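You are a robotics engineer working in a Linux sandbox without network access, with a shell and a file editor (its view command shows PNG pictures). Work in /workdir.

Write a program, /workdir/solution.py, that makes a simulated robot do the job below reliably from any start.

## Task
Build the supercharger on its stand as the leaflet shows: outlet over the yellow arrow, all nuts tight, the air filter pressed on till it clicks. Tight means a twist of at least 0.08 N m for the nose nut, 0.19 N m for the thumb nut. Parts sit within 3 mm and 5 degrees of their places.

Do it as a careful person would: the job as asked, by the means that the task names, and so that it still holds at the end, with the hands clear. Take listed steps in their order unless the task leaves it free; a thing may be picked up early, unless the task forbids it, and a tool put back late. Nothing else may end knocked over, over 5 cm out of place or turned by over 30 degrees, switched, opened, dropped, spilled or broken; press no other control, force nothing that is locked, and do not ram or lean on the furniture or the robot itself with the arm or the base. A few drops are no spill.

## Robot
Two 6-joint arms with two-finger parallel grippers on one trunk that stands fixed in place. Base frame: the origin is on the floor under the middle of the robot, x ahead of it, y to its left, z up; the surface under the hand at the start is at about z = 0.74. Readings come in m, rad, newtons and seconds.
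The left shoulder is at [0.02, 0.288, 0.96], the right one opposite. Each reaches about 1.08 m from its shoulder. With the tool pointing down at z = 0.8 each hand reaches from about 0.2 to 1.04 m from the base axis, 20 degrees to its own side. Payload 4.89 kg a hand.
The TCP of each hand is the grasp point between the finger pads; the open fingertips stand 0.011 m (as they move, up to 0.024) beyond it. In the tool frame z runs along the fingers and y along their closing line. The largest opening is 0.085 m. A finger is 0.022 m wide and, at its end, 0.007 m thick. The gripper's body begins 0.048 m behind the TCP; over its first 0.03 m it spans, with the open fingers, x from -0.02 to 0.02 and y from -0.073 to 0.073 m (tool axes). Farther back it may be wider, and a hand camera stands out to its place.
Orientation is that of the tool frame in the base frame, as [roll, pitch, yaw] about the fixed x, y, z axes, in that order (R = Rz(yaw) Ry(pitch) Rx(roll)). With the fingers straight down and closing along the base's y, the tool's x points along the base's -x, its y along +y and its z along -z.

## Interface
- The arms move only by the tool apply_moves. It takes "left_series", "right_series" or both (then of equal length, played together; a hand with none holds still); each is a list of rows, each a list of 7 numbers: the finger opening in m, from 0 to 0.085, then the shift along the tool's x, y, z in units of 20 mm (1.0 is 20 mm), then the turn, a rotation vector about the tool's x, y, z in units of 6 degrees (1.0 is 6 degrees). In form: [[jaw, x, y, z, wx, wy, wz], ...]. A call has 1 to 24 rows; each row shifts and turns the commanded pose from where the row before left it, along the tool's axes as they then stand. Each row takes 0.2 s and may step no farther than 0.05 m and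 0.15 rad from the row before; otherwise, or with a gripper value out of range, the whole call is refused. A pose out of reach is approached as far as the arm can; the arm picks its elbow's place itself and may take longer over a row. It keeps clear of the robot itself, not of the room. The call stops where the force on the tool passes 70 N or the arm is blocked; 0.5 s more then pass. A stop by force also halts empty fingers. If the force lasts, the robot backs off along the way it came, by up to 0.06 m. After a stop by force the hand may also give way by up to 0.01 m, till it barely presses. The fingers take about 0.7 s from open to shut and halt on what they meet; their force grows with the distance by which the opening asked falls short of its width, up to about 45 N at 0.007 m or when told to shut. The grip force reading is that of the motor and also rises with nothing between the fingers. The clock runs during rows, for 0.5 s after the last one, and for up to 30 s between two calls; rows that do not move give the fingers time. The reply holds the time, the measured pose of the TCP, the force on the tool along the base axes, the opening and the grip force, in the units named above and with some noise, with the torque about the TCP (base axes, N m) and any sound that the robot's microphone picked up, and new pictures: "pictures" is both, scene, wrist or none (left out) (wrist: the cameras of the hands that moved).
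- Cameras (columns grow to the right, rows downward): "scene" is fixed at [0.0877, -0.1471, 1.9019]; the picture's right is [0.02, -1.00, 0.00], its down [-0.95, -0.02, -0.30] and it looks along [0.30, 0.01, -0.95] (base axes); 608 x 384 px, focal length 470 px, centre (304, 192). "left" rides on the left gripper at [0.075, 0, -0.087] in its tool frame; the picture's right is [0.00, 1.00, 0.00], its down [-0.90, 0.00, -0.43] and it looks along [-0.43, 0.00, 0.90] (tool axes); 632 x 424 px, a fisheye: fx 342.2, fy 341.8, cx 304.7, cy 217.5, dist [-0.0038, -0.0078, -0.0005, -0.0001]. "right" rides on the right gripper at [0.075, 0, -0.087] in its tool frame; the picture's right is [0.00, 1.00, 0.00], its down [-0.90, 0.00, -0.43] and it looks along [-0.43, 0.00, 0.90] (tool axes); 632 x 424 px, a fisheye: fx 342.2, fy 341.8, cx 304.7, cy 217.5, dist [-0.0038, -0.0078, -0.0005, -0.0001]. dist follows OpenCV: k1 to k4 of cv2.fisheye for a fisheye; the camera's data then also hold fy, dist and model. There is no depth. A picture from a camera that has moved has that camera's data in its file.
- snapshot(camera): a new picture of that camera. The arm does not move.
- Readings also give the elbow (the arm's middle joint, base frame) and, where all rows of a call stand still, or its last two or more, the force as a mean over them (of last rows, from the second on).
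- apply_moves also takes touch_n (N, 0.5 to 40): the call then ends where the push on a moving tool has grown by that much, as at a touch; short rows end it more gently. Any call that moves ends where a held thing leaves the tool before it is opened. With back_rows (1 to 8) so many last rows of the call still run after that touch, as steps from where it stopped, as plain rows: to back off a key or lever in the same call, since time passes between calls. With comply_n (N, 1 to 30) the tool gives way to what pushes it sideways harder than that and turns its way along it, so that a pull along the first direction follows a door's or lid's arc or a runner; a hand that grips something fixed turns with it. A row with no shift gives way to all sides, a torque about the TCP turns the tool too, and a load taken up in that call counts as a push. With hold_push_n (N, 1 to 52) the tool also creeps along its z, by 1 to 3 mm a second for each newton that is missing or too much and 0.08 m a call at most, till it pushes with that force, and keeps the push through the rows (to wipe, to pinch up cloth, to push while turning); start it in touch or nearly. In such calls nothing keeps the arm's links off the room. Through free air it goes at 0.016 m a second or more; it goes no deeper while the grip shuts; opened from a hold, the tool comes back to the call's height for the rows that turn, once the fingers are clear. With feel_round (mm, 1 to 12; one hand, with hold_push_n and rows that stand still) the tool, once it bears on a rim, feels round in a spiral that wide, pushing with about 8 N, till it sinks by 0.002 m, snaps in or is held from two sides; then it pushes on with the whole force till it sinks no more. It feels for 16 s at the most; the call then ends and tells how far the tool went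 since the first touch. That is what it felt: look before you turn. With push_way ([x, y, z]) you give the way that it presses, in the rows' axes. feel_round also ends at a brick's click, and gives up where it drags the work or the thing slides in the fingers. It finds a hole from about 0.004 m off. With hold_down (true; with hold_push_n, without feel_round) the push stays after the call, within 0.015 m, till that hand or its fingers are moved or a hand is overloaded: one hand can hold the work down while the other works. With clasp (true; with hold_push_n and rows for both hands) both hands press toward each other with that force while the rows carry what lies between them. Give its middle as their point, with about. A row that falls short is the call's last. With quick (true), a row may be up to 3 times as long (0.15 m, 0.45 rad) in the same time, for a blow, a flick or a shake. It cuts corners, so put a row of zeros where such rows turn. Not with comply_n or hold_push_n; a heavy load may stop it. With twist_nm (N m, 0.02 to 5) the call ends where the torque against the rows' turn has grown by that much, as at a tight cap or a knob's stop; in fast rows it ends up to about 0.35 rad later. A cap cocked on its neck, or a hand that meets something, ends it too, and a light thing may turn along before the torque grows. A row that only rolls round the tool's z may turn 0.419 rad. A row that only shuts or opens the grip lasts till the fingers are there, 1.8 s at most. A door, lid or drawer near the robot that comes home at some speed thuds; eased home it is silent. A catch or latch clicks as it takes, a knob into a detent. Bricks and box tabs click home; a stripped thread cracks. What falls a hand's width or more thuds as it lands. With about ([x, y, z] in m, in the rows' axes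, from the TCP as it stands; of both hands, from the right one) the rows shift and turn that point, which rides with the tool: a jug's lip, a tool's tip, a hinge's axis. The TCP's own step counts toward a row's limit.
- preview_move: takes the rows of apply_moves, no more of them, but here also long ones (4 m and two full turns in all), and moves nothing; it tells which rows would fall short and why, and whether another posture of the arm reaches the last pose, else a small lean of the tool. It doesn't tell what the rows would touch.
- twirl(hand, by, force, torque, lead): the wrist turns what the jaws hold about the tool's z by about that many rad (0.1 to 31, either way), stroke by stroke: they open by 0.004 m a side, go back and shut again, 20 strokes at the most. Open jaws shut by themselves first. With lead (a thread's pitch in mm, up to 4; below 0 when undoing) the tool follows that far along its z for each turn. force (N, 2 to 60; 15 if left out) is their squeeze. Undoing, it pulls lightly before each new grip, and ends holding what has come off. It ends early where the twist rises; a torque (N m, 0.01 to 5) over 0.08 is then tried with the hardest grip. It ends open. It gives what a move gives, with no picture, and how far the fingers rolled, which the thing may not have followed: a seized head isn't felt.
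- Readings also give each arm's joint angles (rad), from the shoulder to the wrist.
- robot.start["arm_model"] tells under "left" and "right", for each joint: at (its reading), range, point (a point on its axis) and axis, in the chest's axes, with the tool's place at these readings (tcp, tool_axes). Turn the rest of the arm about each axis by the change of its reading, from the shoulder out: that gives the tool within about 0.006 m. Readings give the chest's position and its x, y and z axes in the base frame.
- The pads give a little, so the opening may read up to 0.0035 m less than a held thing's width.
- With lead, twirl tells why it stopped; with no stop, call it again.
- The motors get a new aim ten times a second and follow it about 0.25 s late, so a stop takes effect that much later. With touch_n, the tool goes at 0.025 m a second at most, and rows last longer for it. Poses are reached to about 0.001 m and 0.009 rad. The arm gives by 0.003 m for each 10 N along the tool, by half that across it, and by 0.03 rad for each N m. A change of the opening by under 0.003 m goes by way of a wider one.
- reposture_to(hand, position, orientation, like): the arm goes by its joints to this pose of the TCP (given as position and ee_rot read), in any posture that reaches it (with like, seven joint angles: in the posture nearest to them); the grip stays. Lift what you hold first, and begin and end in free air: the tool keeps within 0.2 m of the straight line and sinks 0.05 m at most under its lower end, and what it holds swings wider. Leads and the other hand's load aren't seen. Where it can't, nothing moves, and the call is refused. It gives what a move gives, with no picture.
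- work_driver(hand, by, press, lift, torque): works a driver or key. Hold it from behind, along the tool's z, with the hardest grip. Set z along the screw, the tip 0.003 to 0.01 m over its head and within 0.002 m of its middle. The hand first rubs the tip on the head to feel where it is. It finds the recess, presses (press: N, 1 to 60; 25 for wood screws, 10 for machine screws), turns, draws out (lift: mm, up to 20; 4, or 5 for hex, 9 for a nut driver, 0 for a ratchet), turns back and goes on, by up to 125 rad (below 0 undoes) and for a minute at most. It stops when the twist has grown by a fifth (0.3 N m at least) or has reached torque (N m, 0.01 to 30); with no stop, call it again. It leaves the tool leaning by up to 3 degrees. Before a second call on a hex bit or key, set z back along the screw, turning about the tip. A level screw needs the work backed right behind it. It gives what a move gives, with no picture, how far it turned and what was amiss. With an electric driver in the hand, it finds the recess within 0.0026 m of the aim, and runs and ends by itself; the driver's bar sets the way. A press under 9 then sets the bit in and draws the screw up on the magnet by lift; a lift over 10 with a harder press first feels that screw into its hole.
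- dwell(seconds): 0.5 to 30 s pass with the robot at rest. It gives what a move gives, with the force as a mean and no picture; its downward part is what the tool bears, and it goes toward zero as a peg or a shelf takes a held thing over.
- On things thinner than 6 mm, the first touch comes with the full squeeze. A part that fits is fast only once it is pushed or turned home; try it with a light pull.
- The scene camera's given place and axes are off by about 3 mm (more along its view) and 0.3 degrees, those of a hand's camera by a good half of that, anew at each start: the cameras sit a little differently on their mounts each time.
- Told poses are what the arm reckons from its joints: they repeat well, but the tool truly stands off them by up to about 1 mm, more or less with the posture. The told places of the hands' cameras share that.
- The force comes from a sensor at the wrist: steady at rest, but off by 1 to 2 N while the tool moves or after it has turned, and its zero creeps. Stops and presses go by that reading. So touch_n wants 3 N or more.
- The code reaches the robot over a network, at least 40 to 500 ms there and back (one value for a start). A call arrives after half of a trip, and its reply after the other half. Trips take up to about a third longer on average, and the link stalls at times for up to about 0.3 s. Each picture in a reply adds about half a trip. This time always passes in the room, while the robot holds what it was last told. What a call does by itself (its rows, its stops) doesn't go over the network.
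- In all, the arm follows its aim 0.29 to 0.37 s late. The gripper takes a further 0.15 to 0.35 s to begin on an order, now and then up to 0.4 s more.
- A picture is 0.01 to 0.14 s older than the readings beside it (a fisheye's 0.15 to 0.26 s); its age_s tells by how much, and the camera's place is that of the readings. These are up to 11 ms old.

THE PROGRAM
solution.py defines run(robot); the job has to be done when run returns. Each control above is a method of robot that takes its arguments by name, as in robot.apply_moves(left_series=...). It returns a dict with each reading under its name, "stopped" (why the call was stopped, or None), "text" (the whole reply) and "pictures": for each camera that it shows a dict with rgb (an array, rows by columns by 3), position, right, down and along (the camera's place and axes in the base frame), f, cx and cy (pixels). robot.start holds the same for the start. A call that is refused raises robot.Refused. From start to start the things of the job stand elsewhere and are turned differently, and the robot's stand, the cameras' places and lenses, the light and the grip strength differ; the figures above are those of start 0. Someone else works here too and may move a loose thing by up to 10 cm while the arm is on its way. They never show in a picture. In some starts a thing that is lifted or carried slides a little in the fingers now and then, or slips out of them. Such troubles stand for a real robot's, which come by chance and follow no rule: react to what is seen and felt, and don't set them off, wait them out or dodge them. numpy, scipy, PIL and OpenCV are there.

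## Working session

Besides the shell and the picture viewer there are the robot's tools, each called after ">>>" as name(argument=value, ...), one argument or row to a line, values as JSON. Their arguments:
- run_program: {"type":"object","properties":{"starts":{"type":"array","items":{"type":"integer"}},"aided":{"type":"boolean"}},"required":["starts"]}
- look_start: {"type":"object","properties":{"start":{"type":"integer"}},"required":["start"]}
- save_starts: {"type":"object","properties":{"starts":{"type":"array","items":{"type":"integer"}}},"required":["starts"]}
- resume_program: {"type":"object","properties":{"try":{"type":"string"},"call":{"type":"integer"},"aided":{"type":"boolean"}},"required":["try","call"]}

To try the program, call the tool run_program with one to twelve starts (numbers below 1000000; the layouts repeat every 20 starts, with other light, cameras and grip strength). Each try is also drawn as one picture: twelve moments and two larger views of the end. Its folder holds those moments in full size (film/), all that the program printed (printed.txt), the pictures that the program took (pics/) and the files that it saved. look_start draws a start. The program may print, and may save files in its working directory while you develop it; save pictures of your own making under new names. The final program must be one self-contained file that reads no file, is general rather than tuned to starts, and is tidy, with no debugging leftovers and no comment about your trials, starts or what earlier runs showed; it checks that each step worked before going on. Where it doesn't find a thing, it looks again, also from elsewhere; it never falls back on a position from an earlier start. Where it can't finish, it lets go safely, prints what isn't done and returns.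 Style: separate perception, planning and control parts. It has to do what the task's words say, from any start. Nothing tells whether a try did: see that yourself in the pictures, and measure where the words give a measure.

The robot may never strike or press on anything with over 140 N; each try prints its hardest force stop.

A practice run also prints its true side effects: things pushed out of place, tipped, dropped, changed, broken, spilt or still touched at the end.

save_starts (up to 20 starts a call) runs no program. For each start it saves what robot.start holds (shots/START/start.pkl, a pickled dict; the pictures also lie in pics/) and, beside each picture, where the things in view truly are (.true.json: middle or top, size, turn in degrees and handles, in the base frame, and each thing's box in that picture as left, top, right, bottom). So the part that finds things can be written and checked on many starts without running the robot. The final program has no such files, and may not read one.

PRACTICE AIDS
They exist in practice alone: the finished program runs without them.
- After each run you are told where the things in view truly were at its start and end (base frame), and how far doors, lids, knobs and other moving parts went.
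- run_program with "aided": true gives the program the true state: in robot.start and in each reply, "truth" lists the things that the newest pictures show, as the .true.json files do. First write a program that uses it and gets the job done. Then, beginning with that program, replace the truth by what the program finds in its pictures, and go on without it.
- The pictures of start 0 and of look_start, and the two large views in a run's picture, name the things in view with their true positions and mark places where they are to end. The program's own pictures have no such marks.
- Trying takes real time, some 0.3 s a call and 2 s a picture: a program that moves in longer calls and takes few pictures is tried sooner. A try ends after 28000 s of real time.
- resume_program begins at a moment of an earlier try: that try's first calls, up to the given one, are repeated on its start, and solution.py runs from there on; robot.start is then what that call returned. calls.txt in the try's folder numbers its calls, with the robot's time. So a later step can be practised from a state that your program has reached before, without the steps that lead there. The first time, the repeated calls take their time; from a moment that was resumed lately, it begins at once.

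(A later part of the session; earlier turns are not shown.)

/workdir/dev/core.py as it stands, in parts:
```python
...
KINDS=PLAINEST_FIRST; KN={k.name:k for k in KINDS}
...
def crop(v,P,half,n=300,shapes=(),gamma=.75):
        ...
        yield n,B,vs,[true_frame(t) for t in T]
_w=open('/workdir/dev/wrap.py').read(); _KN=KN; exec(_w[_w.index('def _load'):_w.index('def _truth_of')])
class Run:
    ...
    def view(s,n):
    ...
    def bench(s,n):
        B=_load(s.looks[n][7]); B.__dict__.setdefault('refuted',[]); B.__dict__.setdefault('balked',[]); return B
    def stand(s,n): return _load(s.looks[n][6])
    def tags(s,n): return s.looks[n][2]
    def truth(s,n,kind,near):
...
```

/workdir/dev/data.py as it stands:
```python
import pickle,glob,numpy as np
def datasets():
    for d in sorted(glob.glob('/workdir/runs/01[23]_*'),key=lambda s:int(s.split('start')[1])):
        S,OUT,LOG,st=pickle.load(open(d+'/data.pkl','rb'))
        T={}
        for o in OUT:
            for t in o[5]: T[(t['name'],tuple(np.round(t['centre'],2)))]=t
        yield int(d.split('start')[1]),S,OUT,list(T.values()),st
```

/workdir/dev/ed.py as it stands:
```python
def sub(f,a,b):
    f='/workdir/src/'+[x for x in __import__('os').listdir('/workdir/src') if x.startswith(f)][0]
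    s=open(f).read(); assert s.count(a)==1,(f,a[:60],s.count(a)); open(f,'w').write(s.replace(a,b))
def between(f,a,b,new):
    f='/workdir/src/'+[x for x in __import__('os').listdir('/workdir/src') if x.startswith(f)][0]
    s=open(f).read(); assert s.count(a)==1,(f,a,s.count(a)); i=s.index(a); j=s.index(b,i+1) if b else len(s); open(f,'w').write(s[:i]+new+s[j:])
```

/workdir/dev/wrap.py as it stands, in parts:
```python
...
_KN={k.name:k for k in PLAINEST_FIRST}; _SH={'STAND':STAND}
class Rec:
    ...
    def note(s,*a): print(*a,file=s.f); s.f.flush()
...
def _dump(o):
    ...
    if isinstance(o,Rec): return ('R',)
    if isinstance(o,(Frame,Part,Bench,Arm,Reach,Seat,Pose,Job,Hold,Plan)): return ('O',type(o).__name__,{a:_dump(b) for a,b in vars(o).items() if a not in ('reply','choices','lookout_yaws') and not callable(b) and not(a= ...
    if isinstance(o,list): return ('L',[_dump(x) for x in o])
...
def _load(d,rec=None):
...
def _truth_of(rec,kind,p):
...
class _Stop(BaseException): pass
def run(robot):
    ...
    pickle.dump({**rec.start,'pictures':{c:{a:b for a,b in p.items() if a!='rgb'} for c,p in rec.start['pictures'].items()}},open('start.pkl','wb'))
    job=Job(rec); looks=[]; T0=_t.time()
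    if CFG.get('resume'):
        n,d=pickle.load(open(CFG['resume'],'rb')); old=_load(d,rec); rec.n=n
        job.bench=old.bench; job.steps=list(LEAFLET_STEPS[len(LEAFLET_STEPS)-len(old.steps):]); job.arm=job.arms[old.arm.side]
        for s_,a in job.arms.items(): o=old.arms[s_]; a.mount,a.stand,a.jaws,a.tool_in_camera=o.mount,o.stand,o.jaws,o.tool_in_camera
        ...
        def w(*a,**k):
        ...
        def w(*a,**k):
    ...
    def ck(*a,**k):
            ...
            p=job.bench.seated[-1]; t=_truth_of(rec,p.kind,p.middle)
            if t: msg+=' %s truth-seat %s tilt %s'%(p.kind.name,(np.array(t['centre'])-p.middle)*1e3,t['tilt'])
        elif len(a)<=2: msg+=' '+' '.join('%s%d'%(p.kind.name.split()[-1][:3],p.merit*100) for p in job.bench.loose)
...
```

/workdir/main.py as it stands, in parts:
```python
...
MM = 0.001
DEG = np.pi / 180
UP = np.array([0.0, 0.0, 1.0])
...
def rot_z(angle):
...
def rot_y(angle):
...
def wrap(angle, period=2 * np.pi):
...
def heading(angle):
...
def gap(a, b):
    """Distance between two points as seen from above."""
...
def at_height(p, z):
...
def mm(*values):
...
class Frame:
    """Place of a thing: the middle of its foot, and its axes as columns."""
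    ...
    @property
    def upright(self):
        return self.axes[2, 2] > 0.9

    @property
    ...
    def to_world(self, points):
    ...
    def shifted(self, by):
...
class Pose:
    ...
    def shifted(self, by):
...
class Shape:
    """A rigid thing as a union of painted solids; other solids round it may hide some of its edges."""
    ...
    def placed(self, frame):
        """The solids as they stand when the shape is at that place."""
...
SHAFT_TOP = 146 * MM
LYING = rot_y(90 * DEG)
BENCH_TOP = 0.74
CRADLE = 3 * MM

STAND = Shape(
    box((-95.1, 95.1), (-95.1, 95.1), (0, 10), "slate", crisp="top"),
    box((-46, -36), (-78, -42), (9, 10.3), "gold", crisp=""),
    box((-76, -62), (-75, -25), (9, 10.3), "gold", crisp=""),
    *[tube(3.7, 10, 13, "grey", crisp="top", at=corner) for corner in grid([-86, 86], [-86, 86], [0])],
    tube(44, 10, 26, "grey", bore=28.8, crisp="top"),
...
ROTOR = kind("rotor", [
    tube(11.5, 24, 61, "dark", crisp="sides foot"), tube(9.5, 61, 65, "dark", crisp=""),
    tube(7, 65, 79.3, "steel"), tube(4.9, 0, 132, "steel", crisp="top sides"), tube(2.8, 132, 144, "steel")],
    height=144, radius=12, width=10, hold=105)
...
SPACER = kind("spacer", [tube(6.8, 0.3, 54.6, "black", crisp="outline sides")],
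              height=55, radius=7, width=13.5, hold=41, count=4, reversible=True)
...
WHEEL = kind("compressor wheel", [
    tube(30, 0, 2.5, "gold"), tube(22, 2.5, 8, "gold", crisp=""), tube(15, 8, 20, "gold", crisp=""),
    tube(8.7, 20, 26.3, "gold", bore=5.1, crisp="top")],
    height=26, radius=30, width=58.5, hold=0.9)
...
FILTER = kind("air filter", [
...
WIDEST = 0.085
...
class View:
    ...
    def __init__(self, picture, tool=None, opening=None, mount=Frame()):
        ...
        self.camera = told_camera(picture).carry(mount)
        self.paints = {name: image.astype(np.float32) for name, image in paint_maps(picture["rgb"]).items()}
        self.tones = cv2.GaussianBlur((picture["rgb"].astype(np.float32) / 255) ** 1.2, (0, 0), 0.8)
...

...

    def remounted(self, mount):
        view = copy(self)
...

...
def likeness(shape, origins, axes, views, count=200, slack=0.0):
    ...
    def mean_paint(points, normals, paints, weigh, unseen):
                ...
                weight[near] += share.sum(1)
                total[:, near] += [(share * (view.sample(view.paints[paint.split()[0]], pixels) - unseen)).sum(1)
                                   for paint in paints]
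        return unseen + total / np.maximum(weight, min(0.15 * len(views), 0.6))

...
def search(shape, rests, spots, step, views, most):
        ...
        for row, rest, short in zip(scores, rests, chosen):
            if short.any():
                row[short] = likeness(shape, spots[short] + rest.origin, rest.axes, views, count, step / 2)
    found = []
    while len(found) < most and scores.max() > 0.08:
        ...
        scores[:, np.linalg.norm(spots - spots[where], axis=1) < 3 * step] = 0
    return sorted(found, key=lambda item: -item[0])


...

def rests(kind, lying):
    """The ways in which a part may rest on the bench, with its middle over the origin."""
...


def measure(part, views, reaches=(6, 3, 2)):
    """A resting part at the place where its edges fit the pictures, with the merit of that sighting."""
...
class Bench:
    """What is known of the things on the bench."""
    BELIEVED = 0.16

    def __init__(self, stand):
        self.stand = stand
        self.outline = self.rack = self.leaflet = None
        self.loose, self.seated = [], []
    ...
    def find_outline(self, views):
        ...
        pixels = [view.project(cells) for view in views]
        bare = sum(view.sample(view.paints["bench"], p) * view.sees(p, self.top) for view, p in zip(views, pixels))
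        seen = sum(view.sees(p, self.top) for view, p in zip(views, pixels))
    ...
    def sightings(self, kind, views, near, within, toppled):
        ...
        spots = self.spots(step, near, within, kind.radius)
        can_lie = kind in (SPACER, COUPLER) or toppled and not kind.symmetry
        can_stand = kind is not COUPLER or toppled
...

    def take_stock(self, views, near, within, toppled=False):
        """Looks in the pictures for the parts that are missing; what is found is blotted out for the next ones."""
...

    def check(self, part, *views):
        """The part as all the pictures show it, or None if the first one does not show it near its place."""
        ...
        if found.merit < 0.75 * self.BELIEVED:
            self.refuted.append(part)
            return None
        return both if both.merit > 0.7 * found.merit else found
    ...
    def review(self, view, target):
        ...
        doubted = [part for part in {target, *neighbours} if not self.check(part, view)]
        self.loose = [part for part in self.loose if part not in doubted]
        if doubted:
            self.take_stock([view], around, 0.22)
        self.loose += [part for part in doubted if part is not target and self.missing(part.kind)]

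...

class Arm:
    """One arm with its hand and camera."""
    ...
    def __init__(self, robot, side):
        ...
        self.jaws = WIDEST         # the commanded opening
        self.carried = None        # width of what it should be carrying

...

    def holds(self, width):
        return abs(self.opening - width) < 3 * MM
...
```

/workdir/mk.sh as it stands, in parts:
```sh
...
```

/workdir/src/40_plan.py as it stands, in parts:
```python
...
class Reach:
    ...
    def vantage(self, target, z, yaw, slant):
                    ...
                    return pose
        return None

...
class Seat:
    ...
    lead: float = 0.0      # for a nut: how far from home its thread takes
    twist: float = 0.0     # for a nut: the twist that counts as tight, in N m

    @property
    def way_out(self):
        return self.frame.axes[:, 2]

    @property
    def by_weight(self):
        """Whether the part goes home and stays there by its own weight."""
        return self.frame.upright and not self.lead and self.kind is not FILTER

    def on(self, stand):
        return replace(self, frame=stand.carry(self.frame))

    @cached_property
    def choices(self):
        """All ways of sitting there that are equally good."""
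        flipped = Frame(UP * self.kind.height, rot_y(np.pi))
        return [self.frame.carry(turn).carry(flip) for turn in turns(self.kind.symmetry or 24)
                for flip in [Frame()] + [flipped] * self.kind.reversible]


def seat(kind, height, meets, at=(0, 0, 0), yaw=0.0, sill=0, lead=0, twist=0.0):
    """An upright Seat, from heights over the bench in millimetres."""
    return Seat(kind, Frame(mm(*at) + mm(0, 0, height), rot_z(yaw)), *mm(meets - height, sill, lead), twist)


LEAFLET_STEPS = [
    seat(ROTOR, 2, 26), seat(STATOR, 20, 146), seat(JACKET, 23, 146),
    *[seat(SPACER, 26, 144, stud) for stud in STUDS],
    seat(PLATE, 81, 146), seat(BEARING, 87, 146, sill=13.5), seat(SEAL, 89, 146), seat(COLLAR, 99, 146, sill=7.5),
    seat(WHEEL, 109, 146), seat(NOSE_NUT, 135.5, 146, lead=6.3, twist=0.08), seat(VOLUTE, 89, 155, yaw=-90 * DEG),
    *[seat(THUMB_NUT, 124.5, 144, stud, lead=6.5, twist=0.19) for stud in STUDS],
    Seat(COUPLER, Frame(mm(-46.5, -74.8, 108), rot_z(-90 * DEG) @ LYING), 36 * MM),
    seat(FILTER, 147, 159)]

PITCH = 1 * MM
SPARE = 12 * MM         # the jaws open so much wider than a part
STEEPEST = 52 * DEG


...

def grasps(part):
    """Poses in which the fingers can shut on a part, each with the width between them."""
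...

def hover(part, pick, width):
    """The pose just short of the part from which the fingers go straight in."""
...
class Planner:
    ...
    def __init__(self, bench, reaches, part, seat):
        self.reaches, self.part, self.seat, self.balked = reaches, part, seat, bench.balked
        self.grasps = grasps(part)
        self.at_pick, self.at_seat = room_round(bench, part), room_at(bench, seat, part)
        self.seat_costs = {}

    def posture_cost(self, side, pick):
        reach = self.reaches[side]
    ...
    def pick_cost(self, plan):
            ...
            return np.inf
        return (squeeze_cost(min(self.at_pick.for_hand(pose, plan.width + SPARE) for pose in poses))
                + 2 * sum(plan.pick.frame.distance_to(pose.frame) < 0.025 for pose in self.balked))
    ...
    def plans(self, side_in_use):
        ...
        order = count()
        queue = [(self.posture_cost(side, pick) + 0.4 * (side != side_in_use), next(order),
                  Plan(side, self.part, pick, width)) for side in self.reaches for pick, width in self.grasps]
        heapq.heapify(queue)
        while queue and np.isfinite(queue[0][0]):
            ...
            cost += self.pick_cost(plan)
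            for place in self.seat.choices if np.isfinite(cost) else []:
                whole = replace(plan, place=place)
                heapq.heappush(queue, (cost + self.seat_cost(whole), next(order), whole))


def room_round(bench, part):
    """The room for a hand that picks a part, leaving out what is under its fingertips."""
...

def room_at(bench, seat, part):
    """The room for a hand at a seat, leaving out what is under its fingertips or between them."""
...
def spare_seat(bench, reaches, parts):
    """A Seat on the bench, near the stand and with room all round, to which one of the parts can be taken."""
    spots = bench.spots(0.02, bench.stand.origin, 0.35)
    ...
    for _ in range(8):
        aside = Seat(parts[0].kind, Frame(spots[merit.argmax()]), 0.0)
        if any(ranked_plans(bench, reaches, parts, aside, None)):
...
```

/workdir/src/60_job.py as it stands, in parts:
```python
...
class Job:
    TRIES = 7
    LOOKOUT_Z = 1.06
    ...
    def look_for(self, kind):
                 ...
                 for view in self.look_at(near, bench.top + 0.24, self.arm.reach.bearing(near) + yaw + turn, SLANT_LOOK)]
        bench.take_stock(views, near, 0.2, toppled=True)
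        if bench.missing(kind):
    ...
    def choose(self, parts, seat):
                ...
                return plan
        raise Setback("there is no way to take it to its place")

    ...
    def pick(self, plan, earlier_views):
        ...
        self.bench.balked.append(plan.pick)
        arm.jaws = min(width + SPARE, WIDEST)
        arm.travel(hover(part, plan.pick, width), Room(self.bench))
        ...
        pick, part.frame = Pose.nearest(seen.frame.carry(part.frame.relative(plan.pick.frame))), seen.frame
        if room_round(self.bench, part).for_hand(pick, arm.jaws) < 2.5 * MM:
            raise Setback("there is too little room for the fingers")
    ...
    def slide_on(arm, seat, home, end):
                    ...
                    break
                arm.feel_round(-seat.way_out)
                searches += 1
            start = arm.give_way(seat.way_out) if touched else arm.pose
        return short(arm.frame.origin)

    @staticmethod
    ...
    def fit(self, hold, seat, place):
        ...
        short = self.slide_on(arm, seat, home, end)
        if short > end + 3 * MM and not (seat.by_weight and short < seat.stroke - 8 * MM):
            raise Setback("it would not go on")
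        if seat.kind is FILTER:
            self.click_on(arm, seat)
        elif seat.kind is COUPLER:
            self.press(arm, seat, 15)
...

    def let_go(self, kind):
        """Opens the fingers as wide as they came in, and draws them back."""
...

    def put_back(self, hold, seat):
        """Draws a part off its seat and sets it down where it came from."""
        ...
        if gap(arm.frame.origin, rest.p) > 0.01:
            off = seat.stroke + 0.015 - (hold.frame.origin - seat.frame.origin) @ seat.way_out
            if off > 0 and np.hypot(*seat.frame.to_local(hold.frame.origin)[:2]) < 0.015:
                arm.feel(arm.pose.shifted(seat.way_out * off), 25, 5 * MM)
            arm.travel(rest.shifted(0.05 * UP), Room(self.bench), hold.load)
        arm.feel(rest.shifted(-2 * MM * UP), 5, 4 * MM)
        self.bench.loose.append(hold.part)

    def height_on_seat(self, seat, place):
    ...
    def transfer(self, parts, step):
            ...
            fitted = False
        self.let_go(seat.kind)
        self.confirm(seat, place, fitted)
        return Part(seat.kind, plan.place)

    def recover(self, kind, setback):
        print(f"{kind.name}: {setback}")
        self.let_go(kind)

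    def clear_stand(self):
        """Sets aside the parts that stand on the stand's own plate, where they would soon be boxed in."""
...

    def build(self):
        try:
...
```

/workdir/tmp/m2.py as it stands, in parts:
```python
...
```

```bash
cd /workdir && cat > tmp/d7.py <<'E'
exec(open("dev/core.py").read())
ims=[]
for nm,i in (('025_start9',0),('025_start13',7)):
    R=Run(nm); j=_load(pickle.load(open(R.d+'/ck00.pkl','rb'))[1]); n=sorted(R.looks)[i]; v=R.view(n).remounted(j.arms[R.looks[n][1]].mount)
    pads=Shape(*[s for s in fingers(85).solids[::5]])
    for side in (-1,1):
        c=v.tool.to_world(mm(0,side*46,-3)); ims.append(crop(v,c,.03,400,[(pads,v.tool)],.6))
cv2.imwrite('tmp/a.png',np.vstack([np.hstack(ims[:2]),np.hstack(ims[2:])]))
E
rm -f tmp/a.png; python3 tmp/d7.py
cat > tmp/al.py <<'E'
exec(open("dev/core.py").read())
import collections
rows=[]
for pat in sys.argv[1:]:
  for d in sorted(glob.glob(f'runs/{pat}*')):
    try: R=Run(d[5:])
    except Exception: continue
    for n in sorted(R.grips):
        k,_,g=R.grips[n]; tool=_load(R.looks[n][3]); w=tool.carry(g); f=R.truth(n,k,w.origin); st=R.stand(n); off=(st.origin-np.round(st.origin,2))*[1,1,0]
        if f is None or R.tags(n)[1]=='pick' or k is COUPLER or not f.upright: continue
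        e=(Part(k,f).middle+off-Part(k,w).middle)*1e3
        if abs(e[:2]).max()<5: rows.append((R.name,R.looks[n][1],k.name,*(e@rot_z(tool.yaw))[:2],tool.yaw,wrap(f.yaw-w.yaw+st.yaw,np.pi/2)/DEG if k.symmetry else 0))
pickle.dump(rows,open('tmp/al.pkl','wb'))
by=collections.defaultdict(list)
for r in rows: by[r[:2]].append(r[3:5])
M=np.array([np.mean(x,0) for x in by.values() if len(x)>2]); print('per arm means sd',M.std(0),'mean',M.mean(0),'max',abs(M).max(0),len(M))
print('within',np.vstack([np.array(x)-np.mean(x,0) for x in by.values() if len(x)>2]).std(0))
for k in KINDS:
    x=np.array([r[3:] for r in rows if r[2]==k.name])
    if len(x): print(k.name[:9].ljust(9),len(x),x[:,[0,1,3]].mean(0),x[:,[0,1,3]].std(0),'max %.1f'%np.hypot(*x[:,:2].T).max())
E
python3 tmp/al.py 022 025
```

```text
per arm means sd [0.4  0.28] mean [-0.3  -0.13] max [1.36 0.66] 21
within [0.77 0.37]
seal ring 8 [-0.24 -0.15  0.  ] [0.25 0.31 0.  ] max 0.7
nose nut  8 [-0.44 -0.28  0.  ] [0.6  0.46 0.  ] max 1.5
back plat 9 [ 0.06 -0.01 -0.28] [0.46 0.36 1.04] max 1.0
volute    8 [-0.5  -0.49  0.11] [0.67 0.75 0.2 ] max 1.8
compresso 8 [-0.46 -0.2   0.  ] [0.31 0.31 0.  ] max 1.2
cooling j 14 [-0.21 -0.11  0.  ] [0.35 0.39 0.  ] max 0.9
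stator    14 [ 0.46 -0.14  0.  ] [0.34 0.33 0.  ] max 1.1
thumb nut 7 [-0.37 -0.15  0.  ] [0.64 0.32 0.  ] max 1.2
bearing   8 [-0.68 -0.28  0.  ] [0.72 0.29 0.  ] max 2.2
shaft col 8 [-0.45  0.03  0.  ] [0.31 0.47 0.  ] max 1.1
spacer    49 [-0.75 -0.04  0.  ] [1.01 0.5  0.  ] max 5.2
rotor     16 [ 0.7  -0.21  0.  ] [0.27 0.29 0.  ] max 1.4
```

View /workdir/tmp/a.png

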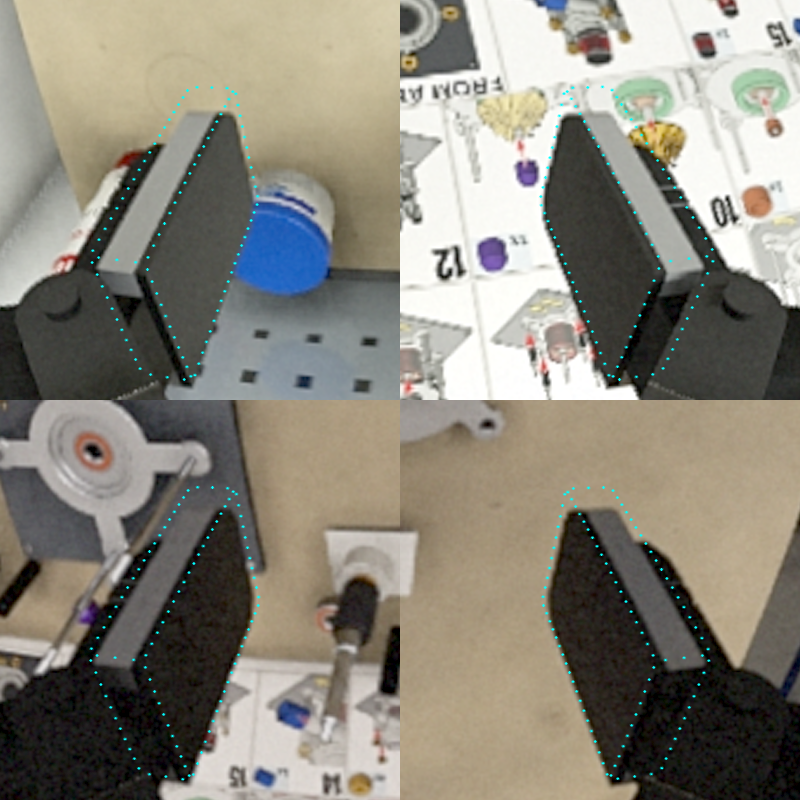

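```bash
cd /workdir && cat > tmp/al2.py <<'E'
exec(open("dev/core.py").read())
import collections
rows=[]
for pat in sys.argv[1:]:
  for d in sorted(glob.glob(f'runs/{pat}*')):
    try: R=Run(d[5:])
    except Exception: continue
    for n in sorted(R.grips):
        k,_,g=R.grips[n]; tool=_load(R.looks[n][3]); w=tool.carry(g); f=R.truth(n,k,w.origin); st=R.stand(n); off=(st.origin-np.round(st.origin,2))*[1,1,0]
        if f is None or R.tags(n)[1]=='pick' or k is COUPLER or not f.upright or gap(w.origin,st.origin)>.09: continue
        e=(Part(k,f).middle+off-Part(k,w).middle)*1e3
        if abs(e[:2]).max()>5: continue
        v=R.view(n); B=R.bench(n)
        v=v.without(k.shape.placed(w)).behind([s for p in B.loose+B.seated for s in p.solids])
        fit=fit_edges(STAND,st,[v],[MM,MM,0,0,0,.003],reaches=(3,2)); c=(fit.frame.origin-st.origin)*1e3; A=rot_z(tool.yaw)
        rows.append((R.name,R.looks[n][1],k.name,*(e@A)[:2],*((e+c)@A)[:2],fit.support))
for k in KINDS:
    x=np.array([r[3:] for r in rows if r[2]==k.name])
    if len(x): print(k.name[:9].ljust(9),len(x),'mean',x[:,:4].mean(0),'sd',x[:,:4].std(0),'max %.1f %.1f'%(np.hypot(*x[:,:2].T).max(),np.hypot(*x[:,2:4].T).max()),'sup %.2f'%x[:,4].min())
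E
python3 tmp/al2.py 022 025; grep -h "slid " runs/02[25]*/trace.txt | awk '{s=$(NF-2);e=$NF; if(s>e+3)print}'
```

```text
seal ring 8 mean [-0.24 -0.15 -0.14  0.06] sd [0.25 0.31 0.5  0.28] max 0.7 1.1 sup 0.85
nose nut  8 mean [-0.44 -0.28 -0.54 -0.19] sd [0.6  0.46 0.58 0.45] max 1.5 1.5 sup 0.39
back plat 9 mean [ 0.06 -0.01 -0.03  0.03] sd [0.46 0.36 0.53 0.37] max 1.0 1.0 sup 0.88
volute    8 mean [-0.5  -0.49 -0.49 -0.18] sd [0.67 0.75 0.57 1.13] max 1.8 2.0 sup 0.83
compresso 8 mean [-0.46 -0.2  -0.35 -0.1 ] sd [0.31 0.31 0.34 0.42] max 1.2 0.8 sup 0.47
cooling j 14 mean [-0.21 -0.11 -0.28 -0.14] sd [0.35 0.39 0.35 0.62] max 0.9 2.1 sup 0.89
stator    14 mean [ 0.46 -0.14  0.39  0.1 ] sd [0.34 0.33 0.36 0.29] max 1.1 1.1 sup 0.81
thumb nut 7 mean [-0.37 -0.15 -0.4   0.5 ] sd [0.64 0.32 0.57 0.69] max 1.2 2.3 sup 0.69
bearing   8 mean [-0.68 -0.28 -0.67 -0.33] sd [0.72 0.29 0.54 0.33] max 2.2 1.3 sup 0.84
shaft col 8 mean [-0.45  0.03 -0.36  0.26] sd [0.31 0.47 0.42 0.79] max 1.1 1.8 sup 0.86
spacer    47 mean [-0.78 -0.04 -1.08 -0.03] sd [1.01 0.51 0.96 0.52] max 5.2 4.9 sup 0.82
rotor     16 mean [ 0.7  -0.21  0.58 -0.07] sd [0.27 0.29 0.31 0.29] max 1.4 1.3 sup 0.11
   slid rotor short 5.0 end 0.0
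   slid rotor short 7.3 end 0.0
   slid stator short 25.6 end 22.1
   slid rotor short 8.7 end 0.0
   slid rotor short 7.3 end 0.0
   slid stator short 25.6 end 22.1
   slid rotor short 7.7 end 0.0
   slid rotor short 7.4 end 0.0
   slid volute short 38.6 end 0.0
```

```bash
cd /workdir && cp -r src tmp/src_025 && python3 - <<'E'
exec(open('dev/ed.py').read())
# ---- memory
sub('20','self.paints = {name: image.astype(np.float32) for name, image in paint_maps(picture["rgb"]).items()}',
         'self.paints = {name: (255 * image).astype(np.uint8) for name, image in paint_maps(picture["rgb"]).items()}')
sub('20','''    def remounted(self, mount):''','''    def paint(self, name, pixels):
        return self.sample(self.paints[name], pixels) / 255

    def remounted(self, mount):''')
sub('20','''                total[:, near] += [(share * (view.sample(view.paints[paint.split()[0]], pixels) - unseen)).sum(1)
                                   for paint in paints]''','''                total[:, near] += [(share * (view.paint(paint.split()[0], pixels) - unseen)).sum(1) for paint in paints]''')
sub('20','''            if short.any():
                row[short] = likeness(shape, spots[short] + rest.origin, rest.axes, views, count, step / 2)
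''','''            short = np.flatnonzero(short)
            for some in (short[i:i + 2000] for i in range(0, len(short), 2000)):
                row[some] = likeness(shape, spots[some] + rest.origin, rest.axes, views, count, step / 2)
''')
sub('30','view.sample(view.paints["bench"], p) *','view.paint("bench", p) *')
# ---- attitudes
sub('00','''    def upright(self):
        return self.axes[2, 2] > 0.9''','''    def upright(self):
        """Whether it stands on its foot or on its head."""
        return abs(self.axes[2, 2]) > 0.9''')
sub('10','''LYING = rot_y(90 * DEG)
''','''LYING = rot_y(90 * DEG)
HEADFIRST = rot_y(180 * DEG)
''')
between('30','def rests(kind, lying):','def measure(','''def resting(kind, axes):
    """The frame of a part that rests with these axes, with its middle over the origin."""
    middle = UP * (kind.height / 2 if abs(axes[2, 2]) > 0.9 else kind.radius)
    return Frame(middle - axes[:, 2] * kind.height / 2, axes)


def rests(kind, toppled):
    """The ways in which a part is laid out, or may come to rest after a fall, each as a list of its turns."""
    if kind.symmetry:
        return [turns(24 // kind.symmetry, 2 * np.pi / kind.symmetry)]
    lying = [turn.carry(resting(kind, LYING)) for turn in (turns(10, np.pi) if kind.reversible else turns(20))]
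    return [ways for ways, possible in (([Frame()], kind is not ROTOR and (toppled or kind is not COUPLER)),
                                        (lying, kind is not WHEEL and (toppled or kind in (SPACER, COUPLER))),
                                        ([resting(kind, HEADFIRST)], toppled and kind in (THUMB_NUT, FILTER))) if possible]


''')
between('30','''        can_lie = kind in (SPACER''','''        return sorted(found''','''        if kind is COUPLER:
            spots[:, 2] += CRADLE * (np.hypot(*(spots - self.cradle)[:, :2].T) < 0.02 if self.cradle is not None else 1)
        found = [measure(Part(kind, frame), views) for ways in rests(kind, toppled)
                 for _, frame in search(kind.shape, ways, spots, step, views, self.missing(kind) + 2)]
''')
sub('30','self.outline = self.rack = self.leaflet = None','self.outline = self.rack = self.leaflet = self.cradle = None')
between('30','    def take_stock(','    def check(','''    def take_stock(self, views, near, within, toppled=False, least=BELIEVED):
        """Looks in the pictures for the parts that are missing; what is found is blotted out for the next ones."""
        if self.missing(ROTOR):
            self.find_rack(views, near, within)
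        views = [view.without(self.known_solids()).behind(self.fixtures) for view in views]
        for kind in filter(self.missing, PLAINEST_FIRST):
            bright = [] if kind is SPACER else STAND.placed(self.stand)[1:]
            for part in self.sightings(kind, [view.without(bright) for view in views], near, within, toppled):
                if self.missing(kind) and measure(part, views, (2,)).merit > least:
                    self.loose.append(part)
                    views = [view.without(part.solids) for view in views]
                    if kind is COUPLER and self.cradle is None:
                        self.cradle = part.middle

    def forget(self, parts):
        self.refuted += parts
        self.loose = [part for part in self.loose if part not in parts]

''')
sub('30','''    BELIEVED = 0.16
''','''    BELIEVED = 0.16        # the least merit of a sighting that is the best on the whole bench
    PLAIN = 0.3            # and of one that was only compared with its surroundings
''')
sub('30','''            self.refuted.append(part)
            return None''','''            return None''')
sub('30','''        self.loose = [part for part in self.loose if part not in doubted]
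        if doubted:
            self.take_stock([view], around, 0.22)
''','''        self.forget(doubted)
        if doubted:
            self.take_stock([view], around, 0.22, least=self.PLAIN)
''')
# ---- seats
between('40','''    twist: float = 0.0     # for a nut''','def seat(','''    twist: float = 0.0     # for a nut: the twist that counts as tight, in N m
    push: str = ""         # for a part that is pushed home: "press" or "click"

    @property
    def way_out(self):
        return self.frame.axes[:, 2]

    @property
    def by_weight(self):
        """Whether the part goes home and stays there by its own weight."""
        return not self.lead and not self.push

    def on(self, stand):
        return replace(self, frame=stand.carry(self.frame))

    @cached_property
    def choices(self):
        """All ways of sitting there that are equally good."""
        return [self.frame.carry(turn).carry(flip) for turn in turns(self.kind.symmetry or 24)
                for flip in [Frame()] + [Frame(UP * self.kind.height, HEADFIRST)] * self.kind.reversible]

    def holds(self, part):
        """Grasps for taking a part there, with their costs. A short part that is on its side is stood up first."""
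        return [(0.0, *grasp) for grasp in grasps(part) if part.frame.upright or part.kind.height > 40 * MM]

    def places(self, plan):
        """Where a part that is picked that way may end, with the costs."""
        return [(0.0, place) for place in self.choices]


class Spare(Seat):
    """A free place on the bench, where a part is set down as it was or tipped toward the way it has to be."""

    def holds(self, part):
        return [(cost, *grasp) for cost, some in ((0.0, grasps(part)), (3.0, makeshift_grasps(part))) for grasp in some]

    def places(self, plan):
        kind, line = self.kind, plan.pick.frame.axes[:, 1]
        for tip in [0] if kind.symmetry or kind is WHEEL else [0, -90 * DEG, 90 * DEG]:
            rest = resting(kind, Rotation.from_rotvec(tip * line).as_matrix() @ plan.part.frame.axes)
            rise = round(rest.axes[2, 2])
            quarters_off = abs(rise) if kind in (ROTOR, COUPLER) else 1 - (abs(rise) if kind.reversible else rise)
            yield from ((12.0 * quarters_off, self.frame.carry(turn).carry(rest)) for turn in turns(12))


''')
sub('40','def seat(kind, height, meets, at=(0, 0, 0), yaw=0.0, sill=0, lead=0, twist=0.0):','def seat(kind, height, meets, at=(0, 0, 0), yaw=0.0, sill=0, lead=0, **fastening):')
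sub('40','*mm(meets - height, sill, lead), twist)','*mm(meets - height, sill, lead), **fastening)')
sub('40','@ LYING), 36 * MM),\n    seat(FILTER, 147, 159)]','@ LYING), 36 * MM, push="press"),\n    seat(FILTER, 147, 159, push="click")]')
between('40','def grasps(part):','def hover(','''def hold_points(part):
    """Where the fingertips go on a part, and the width between the pads there."""
    kind, axis = part.kind, part.frame.axes[:, 2]
    if part.frame.upright:
        width = kind.width if kind.reversible or axis[2] > 0 else 2 * kind.radius
        return [part.middle + (kind.hold - kind.height / 2) * UP], width
    offsets = {side * max(kind.hold + 3 * MM - kind.height / 2, 0) for side in (1, -1)[:1 + kind.reversible]}
    return [part.middle + offset * axis - min(kind.radius - 1.5 * MM, 10 * MM) * UP for offset in offsets], kind.width


def headings(part):
    """The yaws in which the pads face the round side of a part."""
    if part.frame.upright:
        return part.frame.yaw + np.arange(0, 360, 15) * DEG
    return np.arctan2(part.frame.axes[1, 2], part.frame.axes[0, 2]) + np.array([0, np.pi])


def grasps(part):
    """Poses in which the fingers can shut on a part, each with the width between them."""
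    points, width = hold_points(part)
    tilts = (0, 8, 16, 24, 34, 45) if part.frame.upright else (0, 15, 30, 39, 45, 51)
    return [(pinch(point, yaw, tilt * DEG, width), width)
            for tilt in sorted({*tilts, *np.negative(tilts)}) for yaw in headings(part) for point in points]


def makeshift_grasps(part):
    """Grasps that are only good for getting a part out of a tight spot: shallow, off centre or by its ends."""
    kind, (points, width) = part.kind, hold_points(part)
    shallow = part.middle[2] + (kind.height / 2 - 5 * MM if part.frame.upright else -1.2 * MM)
    ways = [(point, yaw, width) for point in points for yaw in headings(part)]
    if not part.frame.upright and kind.height + SPARE < WIDEST:
        ways += [(at_height(part.middle, points[0][2]), yaw + 90 * DEG, kind.height) for yaw in headings(part)]
    return [(pinch(at_height(point, z) + aside * heading(yaw), yaw, tilt * DEG, width), width)
            for point, yaw, width in ways for z in {point[2], np.clip(shallow, point[2], point[2] + 9 * MM) if kind is not WHEEL else point[2]}
            for aside in mm(-6, 0, 6) for tilt in ((0, -16, 16) if part.frame.upright else (0, -16, 16, -34, 34))]


''')
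between('40','''        self.grasps = grasps(part)
''','''    def posture_cost''','''        self.at_pick = lru_cache(maxsize=None)(lambda level: room_round(bench, part, level))
        self.at_seat = room_at(bench, seat, part)
        self.seat_costs = {}

''')
sub('40','''        return (squeeze_cost(min(self.at_pick.for_hand(pose, plan.width + SPARE) for pose in poses))''','''        room = self.at_pick(round(lowest_tip(plan.pick, plan.width), 4))
        return (squeeze_cost(min(room.for_hand(pose, plan.width + SPARE) for pose in poses))''')
between('40','''        queue = [(self.posture_cost''','''        heapq.heapify''','''        queue = [(cost + self.posture_cost(side, pick) + 0.4 * (side != side_in_use), next(order),
                  Plan(side, self.part, pick, width))
                 for cost, pick, width in self.seat.holds(self.part) for side in self.reaches]
''')
sub('40','''            for place in self.seat.choices if np.isfinite(cost) else []:
                whole = replace(plan, place=place)
                heapq.heappush(queue, (cost + self.seat_cost(whole), next(order), whole))''','''            for more, place in self.seat.places(plan) if np.isfinite(cost) else []:
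                whole = replace(plan, place=place)
                heapq.heappush(queue, (cost + more + self.seat_cost(whole), next(order), whole))''')
between('40','def room_round(','def room_at(','''def room_round(bench, part, level):
    """The room for a hand that picks a part with its fingertips at a level, leaving out what is under them."""
    return Room(bench, part, lambda points: points[:, 2] > level - MM)


''')
sub('40','''"""A Seat on the bench, near the stand and with room all round, to which one of the parts can be taken."""''','''"""A place near the stand, with room all round, to which one of the parts can be taken."""''')
sub('40','aside = Seat(parts[0].kind, Frame(spots[merit.argmax()]), 0.0)','aside = Spare(parts[0].kind, Frame(spots[merit.argmax()]), 0.0, sill=MM)')
# ---- control, job
sub('50','''class Arm:''','''class NoWay(Setback):
    """Neither arm has room or reach for a move."""


class Arm:''')
sub('50','''        self.carried = None        # width''','''        self.spread = WIDEST       # the opening with which it last went for a part
        self.carried = None        # width''')
sub('50','''    def holds(self, width):''','''    def let_go(self):
        """Opens the fingers as wide as they came in, and draws them back."""
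        self.set_jaws(max(self.jaws, self.spread, 0 if self.empty else self.opening + 8 * MM))
        self.move(self.pose.shifted(-self.aim.axes[:, 2] * 0.03), stride=0.02)

    def holds(self, width):''')
between('60','    def let_go(self, kind):','    def put_back(','')
sub('60','self.let_go(seat.kind)','arm.let_go()')
sub('60','        self.let_go(kind)\n','        self.arm.let_go()\n')
sub('60','arm.jaws = min(width + SPARE, WIDEST)','arm.jaws = arm.spread = min(width + SPARE, WIDEST)')
sub('60','raise Setback("there is no way to take it to its place")','raise NoWay("there is no way to take it to its place")')
sub('60','room_round(self.bench, part).for_hand','room_round(self.bench, part, lowest_tip(pick, width)).for_hand')
sub('60','bench.take_stock(views, near, 0.2, toppled=True)','bench.take_stock(views, near, 0.2, toppled=True, least=bench.PLAIN)')
sub('60','TRIES = 7','TRIES = 10')
sub('60','''                arm.feel_round(-seat.way_out)
                searches += 1
''','''                arm.feel_round(-seat.way_out)
                searches += 1
                if np.linalg.norm(np.cross(arm.frame.origin - home.p, seat.way_out)) > 7 * MM:
                    break
''')
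sub('60','''        if short > end + 3 * MM and not (seat.by_weight and short < seat.stroke - 8 * MM):
            raise Setback("it would not go on")
        if seat.kind is FILTER:
            self.click_on(arm, seat)
        elif seat.kind is COUPLER:''','''        guided = end + 10 * MM if seat.kind.symmetry else seat.stroke - 8 * MM
        if short > max(end + 3 * MM, guided * seat.by_weight) and not isinstance(seat, Spare):
            raise Setback("it would not go on")
        if seat.push == "click":
            self.click_on(arm, seat)
        elif seat.push:''')
sub('60','''            off = seat.stroke + 0.015 - (hold''','''            off = seat.stroke + 0.035 - (hold''')
sub('60','''                arm.feel(arm.pose.shifted(seat.way_out * off), 25, 5 * MM)
            arm.travel(rest.shifted(0.05 * UP), Room(self.bench), hold.load)
''','''                arm.feel(arm.pose.shifted(seat.way_out * off), 25, 5 * MM)
                self.check_grip(hold)
                rest = tool_pose(hold.part.frame, hold.grip)
            arm.travel(rest.shifted(0.05 * UP), Room(self.bench), hold.load)
''')
sub('60','''        self.confirm(seat, place, fitted)
        return''','''        if not isinstance(seat, Spare):
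            self.confirm(seat, place, fitted)
        return''')
between('60','    def clear_stand(self):','    def build(self):','''    def set_aside(self, parts):
        """Takes one of the parts to a free place; if they offer no hold at all, they are looked for anew."""
        try:
            moved = self.transfer(parts, spare_seat(self.bench, self.reaches, parts).on(self.bench.stand.inverse))
        except NoWay:
            self.bench.forget(parts)
            raise
        self.bench.loose.append(moved)

    def clear_stand(self):
        """Sets aside the parts that stand on the stand's own plate, where they would soon be boxed in."""
        bench = self.bench
        for _ in range(self.TRIES):
            parts = [part for part in bench.loose if bench.on_stand(part)]
            if not parts:
                return
            kind = parts[0].kind
            try:
                self.set_aside([part for part in parts if part.kind is kind])
            except (Setback, self.robot.Refused) as setback:
                self.recover(kind, setback)
                if bench.missing(kind):
                    self.look_for(kind)

    def try_step(self, step):
        """Fits a part, or else brings one to where it can be picked for that; tells whether the step is done."""
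        parts = self.candidates(step.on(self.bench.stand))
        try:
            self.bench.seated.append(self.transfer(parts, step))
            return True
        except NoWay:
            self.set_aside(parts)
            return False

    def do_step(self, step):
        for _ in range(self.TRIES):
            try:
                if self.try_step(step):
                    return
            except (Setback, self.robot.Refused) as setback:
                self.recover(step.kind, setback)
        raise Setback(f"the {step.kind.name} could not be fitted")

''')
s=open('dev/core.py').read()
s=s.replace("B.__dict__.setdefault('balked',[]); return B","B.__dict__.setdefault('balked',[]); B.__dict__.setdefault('cradle',None); return B")
open('dev/core.py','w').write(s)
s=open('dev/wrap.py').read()
s=s.replace("job.bench=old.bench;","job.bench=old.bench; job.bench.__dict__.setdefault('cradle',None);").replace("(Frame,Part,Bench,Arm,Reach,Seat,","(Frame,Part,Bench,Arm,Reach,Seat,")
open('dev/wrap.py','w').write(s)
E
./mk.sh 'dict()'; python3 tmp/m2.py
cat > tmp/d8.py <<'E'
exec(open("dev/core.py").read())
R=Run('025_start36'); B=R.bench(max(R.looks)); j=_load(pickle.load(open(R.d+'/ck00.pkl','rb'))[1]); reaches={s:a.reach for s,a in j.arms.items()}
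B.loose=[p for p in B.loose if p.kind is not THUMB_NUT or not p.frame.upright]
def show(p,step):
    for i in range(4):
        t=time.time(); pl=next(ranked_plans(B,reaches,[p],step.on(B.stand),'right'),None)
        if pl: print('   direct tilt %.0f>%.0f'%(pl.pick.tilt/DEG,pl.home.tilt/DEG),'%.1fs'%(time.time()-t)); return
        s=spare_seat(B,reaches,[p]); pl=next(ranked_plans(B,reaches,[p],s,'right'),None)
        if not pl: print('   NO WAY %.1fs'%(time.time()-t)); return
        print('   aside',s.frame.origin,'w %.0f tilt %.0f>%.0f'%(pl.width*1e3,pl.pick.tilt/DEG,pl.home.tilt/DEG),'tip %.1f'%((lowest_tip(pl.pick,pl.width)-B.top)*1e3),'short %.1f'%(shortfall(s,pl.home,pl.width)*1e3),'axis',pl.place.axes[:,2],'%.1fs'%(time.time()-t)); p.frame=pl.place
p=[p for p in B.loose if p.kind is THUMB_NUT][0]; print('nut at plate'); show(p,LEAFLET_STEPS[17]); B.loose.remove(p)
seated=B.seated
for i,axes in ((17,HEADFIRST),(19,HEADFIRST),(19,LYING),(12,LYING),(18,np.eye(3)),(0,LYING),(1,LYING),(2,LYING),(8,LYING),(9,LYING),(10,LYING)):
    st=LEAFLET_STEPS[i]; B.seated=seated[:i]; B.loose=[]; p=Part(st.kind,resting(st.kind,rot_z(1.)@axes).shifted(B.stand.origin+[0,-.25,0])); B.loose=[p]; print(st.kind.name,axes[2,2].round()); show(p,st)
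E
python3 tmp/d8.py
```

```text
1911 main.py
import 92 MB
log 114 MB
views 12 239 MB
leaflet 239 MB
stock 361 MB
28.767653942108154 20
nut at plate
   aside [0.46 0.09 0.74] w 25 tilt 34>34 tip 11.3 short 0.0 axis [-0.89 -0.45  0.  ] 10.2s
   aside [ 0.54 -0.29  0.74] w 25 tilt 39>-51 tip 2.5 short 6.2 axis [-0.  0.  1.] 4.2s
   direct tilt 0>0 0.3s
thumb nut -1.0
   aside [0.46 0.09 0.74] w 25 tilt 45>-45 tip 4.0 short 1.9 axis [-0.89 -0.46  0.  ] 54.5s
   aside [ 0.54 -0.29  0.74] w 25 tilt 39>-51 tip 2.5 short 6.2 axis [-0. -0.  1.] 4.2s
   direct tilt 0>-0 0.2s
air filter -1.0
   aside [0.46 0.09 0.74] w 60 tilt -45>45 tip 32.0 short 0.0 axis [ 0.74  0.67 -0.  ] 26.2s
   direct tilt -39>51 0.2s
air filter 0.0
   direct tilt -39>51 0.1s
nose nut 0.0
   aside [0.46 0.09 0.74] w 17 tilt 39>-51 tip 1.5 short 4.7 axis [-0. -0.  1.] 2.0s
   direct tilt 0>0 0.1s
outlet coupler 1.0
   direct tilt 45>-45 1.7s
rotor 0.0
   direct tilt -51>39 0.4s
stator 0.0
   aside [0.46 0.09 0.74] w 48 tilt -39>51 tip 14.0 short 0.0 axis [0. 0. 1.] 3.4s
   direct tilt 0>0 0.6s
cooling jacket 0.0
   aside [0.46 0.09 0.74] w 58 tilt -39>51 tip 19.0 short 0.0 axis [0. 0. 1.] 2.8s
   direct tilt 0>0 0.2s
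bearing 0.0
   aside [0.46 0.09 0.74] w 26 tilt 39>-51 tip 3.0 short 5.7 axis [ 0.  0. -1.] 5.3s
   direct tilt 0>0 0.2s
seal ring 0.0
   aside [0.46 0.09 0.74] w 58 tilt 39>-51 tip 19.0 short 6.7 axis [ 0.  0. -1.] 1.8s
   direct tilt 0>0 0.1s
shaft collar 0.0
   aside [0.46 0.09 0.74] w 16 tilt 39>-51 tip 1.5 short 8.7 axis [ 0.  0. -1.] 4.2s
   direct tilt 0>0 0.2s
```

```bash
cd /workdir && python3 - <<'E'
exec(open('dev/ed.py').read())
between('40','''    def places(self, plan):
        kind, line''','def seat(','''    def quarters_off(self, frame):
        """How many quarter turns a part is from the way in which it is best picked."""
        rise = round(frame.axes[2, 2])
        return abs(rise) if self.kind in (ROTOR, COUPLER) else 1 - (abs(rise) if self.kind.reversible else rise)

    def places(self, plan):
        kind, line = self.kind, plan.pick.frame.axes[:, 1]
        fewest = max(self.quarters_off(plan.part.frame) - 1, 0)
        for tip in [0] if kind.symmetry or kind is WHEEL else [0, -90 * DEG, 90 * DEG]:
            rest = resting(kind, Rotation.from_rotvec(tip * line).as_matrix() @ plan.part.frame.axes)
            cost = 12.0 * (self.quarters_off(rest) - fewest)
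            yield from ((cost, self.frame.carry(turn).carry(rest)) for turn in turns(12))


''')
E
cat > dev/drops.py <<'E'
def drops(job,rec):
    job.survey(); B=job.bench; rng=np.random.default_rng(int(abs(B.stand.origin[0])*1e7)%99991)
    def state(kind,near):
        t=_truth_of(rec,kind,near); return t and '%s tilt %s'%(np.array(t['centre'])*1e3,t['tilt'])
    for kind in CFG['kinds']:
        kind=_KN[kind]; step=[s for s in LEAFLET_STEPS if s.kind is kind][0]
        try:
            parts=[p for p in B.loose if p.kind is kind]
            if not parts: continue
            plan,views=job.approach(parts[:1],step.on(B.stand)); hold=job.pick(plan,views); arm=job.arm
            h=rng.uniform(.05,.15); tilt=rng.uniform(10,35)*DEG; before=list(B.loose)
            arm.move(arm.pose.shifted(h*UP)); arm.move(replace(arm.pose,tilt=tilt if arm.reach.allows(replace(arm.pose,tilt=tilt)) else 0.))
            arm.set_jaws(hold.width+8*MM); arm.let_go()
            rec.note('## DROP',kind.name,'h %.0f tilt %.0f from'%(h*1e3,tilt/DEG),hold.part.middle*1e3,'call',rec.n)
        except (Setback,rec.Refused) as e:
            rec.note('## PICK FAILED',kind.name,e); job.recover(kind,e); continue
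        if kind is ROTOR:
            try: job.do_step(step); rec.note('## RESULT rotor',state(kind,B.stand.origin),'call',rec.n)
            except Setback as e: rec.note('## RESULT rotor FAILED')
            continue
        done=False
        for i in range(6):
            try:
                if B.missing(kind): job.look_for(kind)
                new=[p for p in B.loose if p.kind is kind and p not in before]
                if not new: rec.note('## not found',kind.name,state(kind,hold.part.middle)); continue
                p=new[0]; rec.note('## has',kind.name,p.middle*1e3,'axis z %.0f merit %.2f'%(p.frame.axes[2,2],p.merit),'true',state(kind,p.middle),'call',rec.n)
                if Spare(kind,Frame(),0).quarters_off(p.frame)==0 and any(ranked_plans(B,job.reaches,[p],step.on(B.stand),None)):
                    job.approach([p],step.on(B.stand)); done=True; break
                job.set_aside([p])
            except (Setback,rec.Refused) as e: job.recover(kind,e)
        rec.note('## RESULT',kind.name,'ok' if done else 'FAILED',state(kind,p.middle) if done else '','call',rec.n); pickle.dump((rec.log,rec.looks),open('log.pkl','wb'))
E
sed -i 's/job=Job(rec); looks=\[\];/job=Job(rec); looks=rec.looks=[];/' dev/wrap.py
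./mk.sh 'dict(before=drops,kinds=["thumb nut","nose nut","rotor","spacer","bearing","shaft collar","air filter","thumb nut","stator","outlet coupler","seal ring","cooling jacket","compressor wheel","back plate","volute"])' dev/drops.py
```

```text
1916 main.py
```

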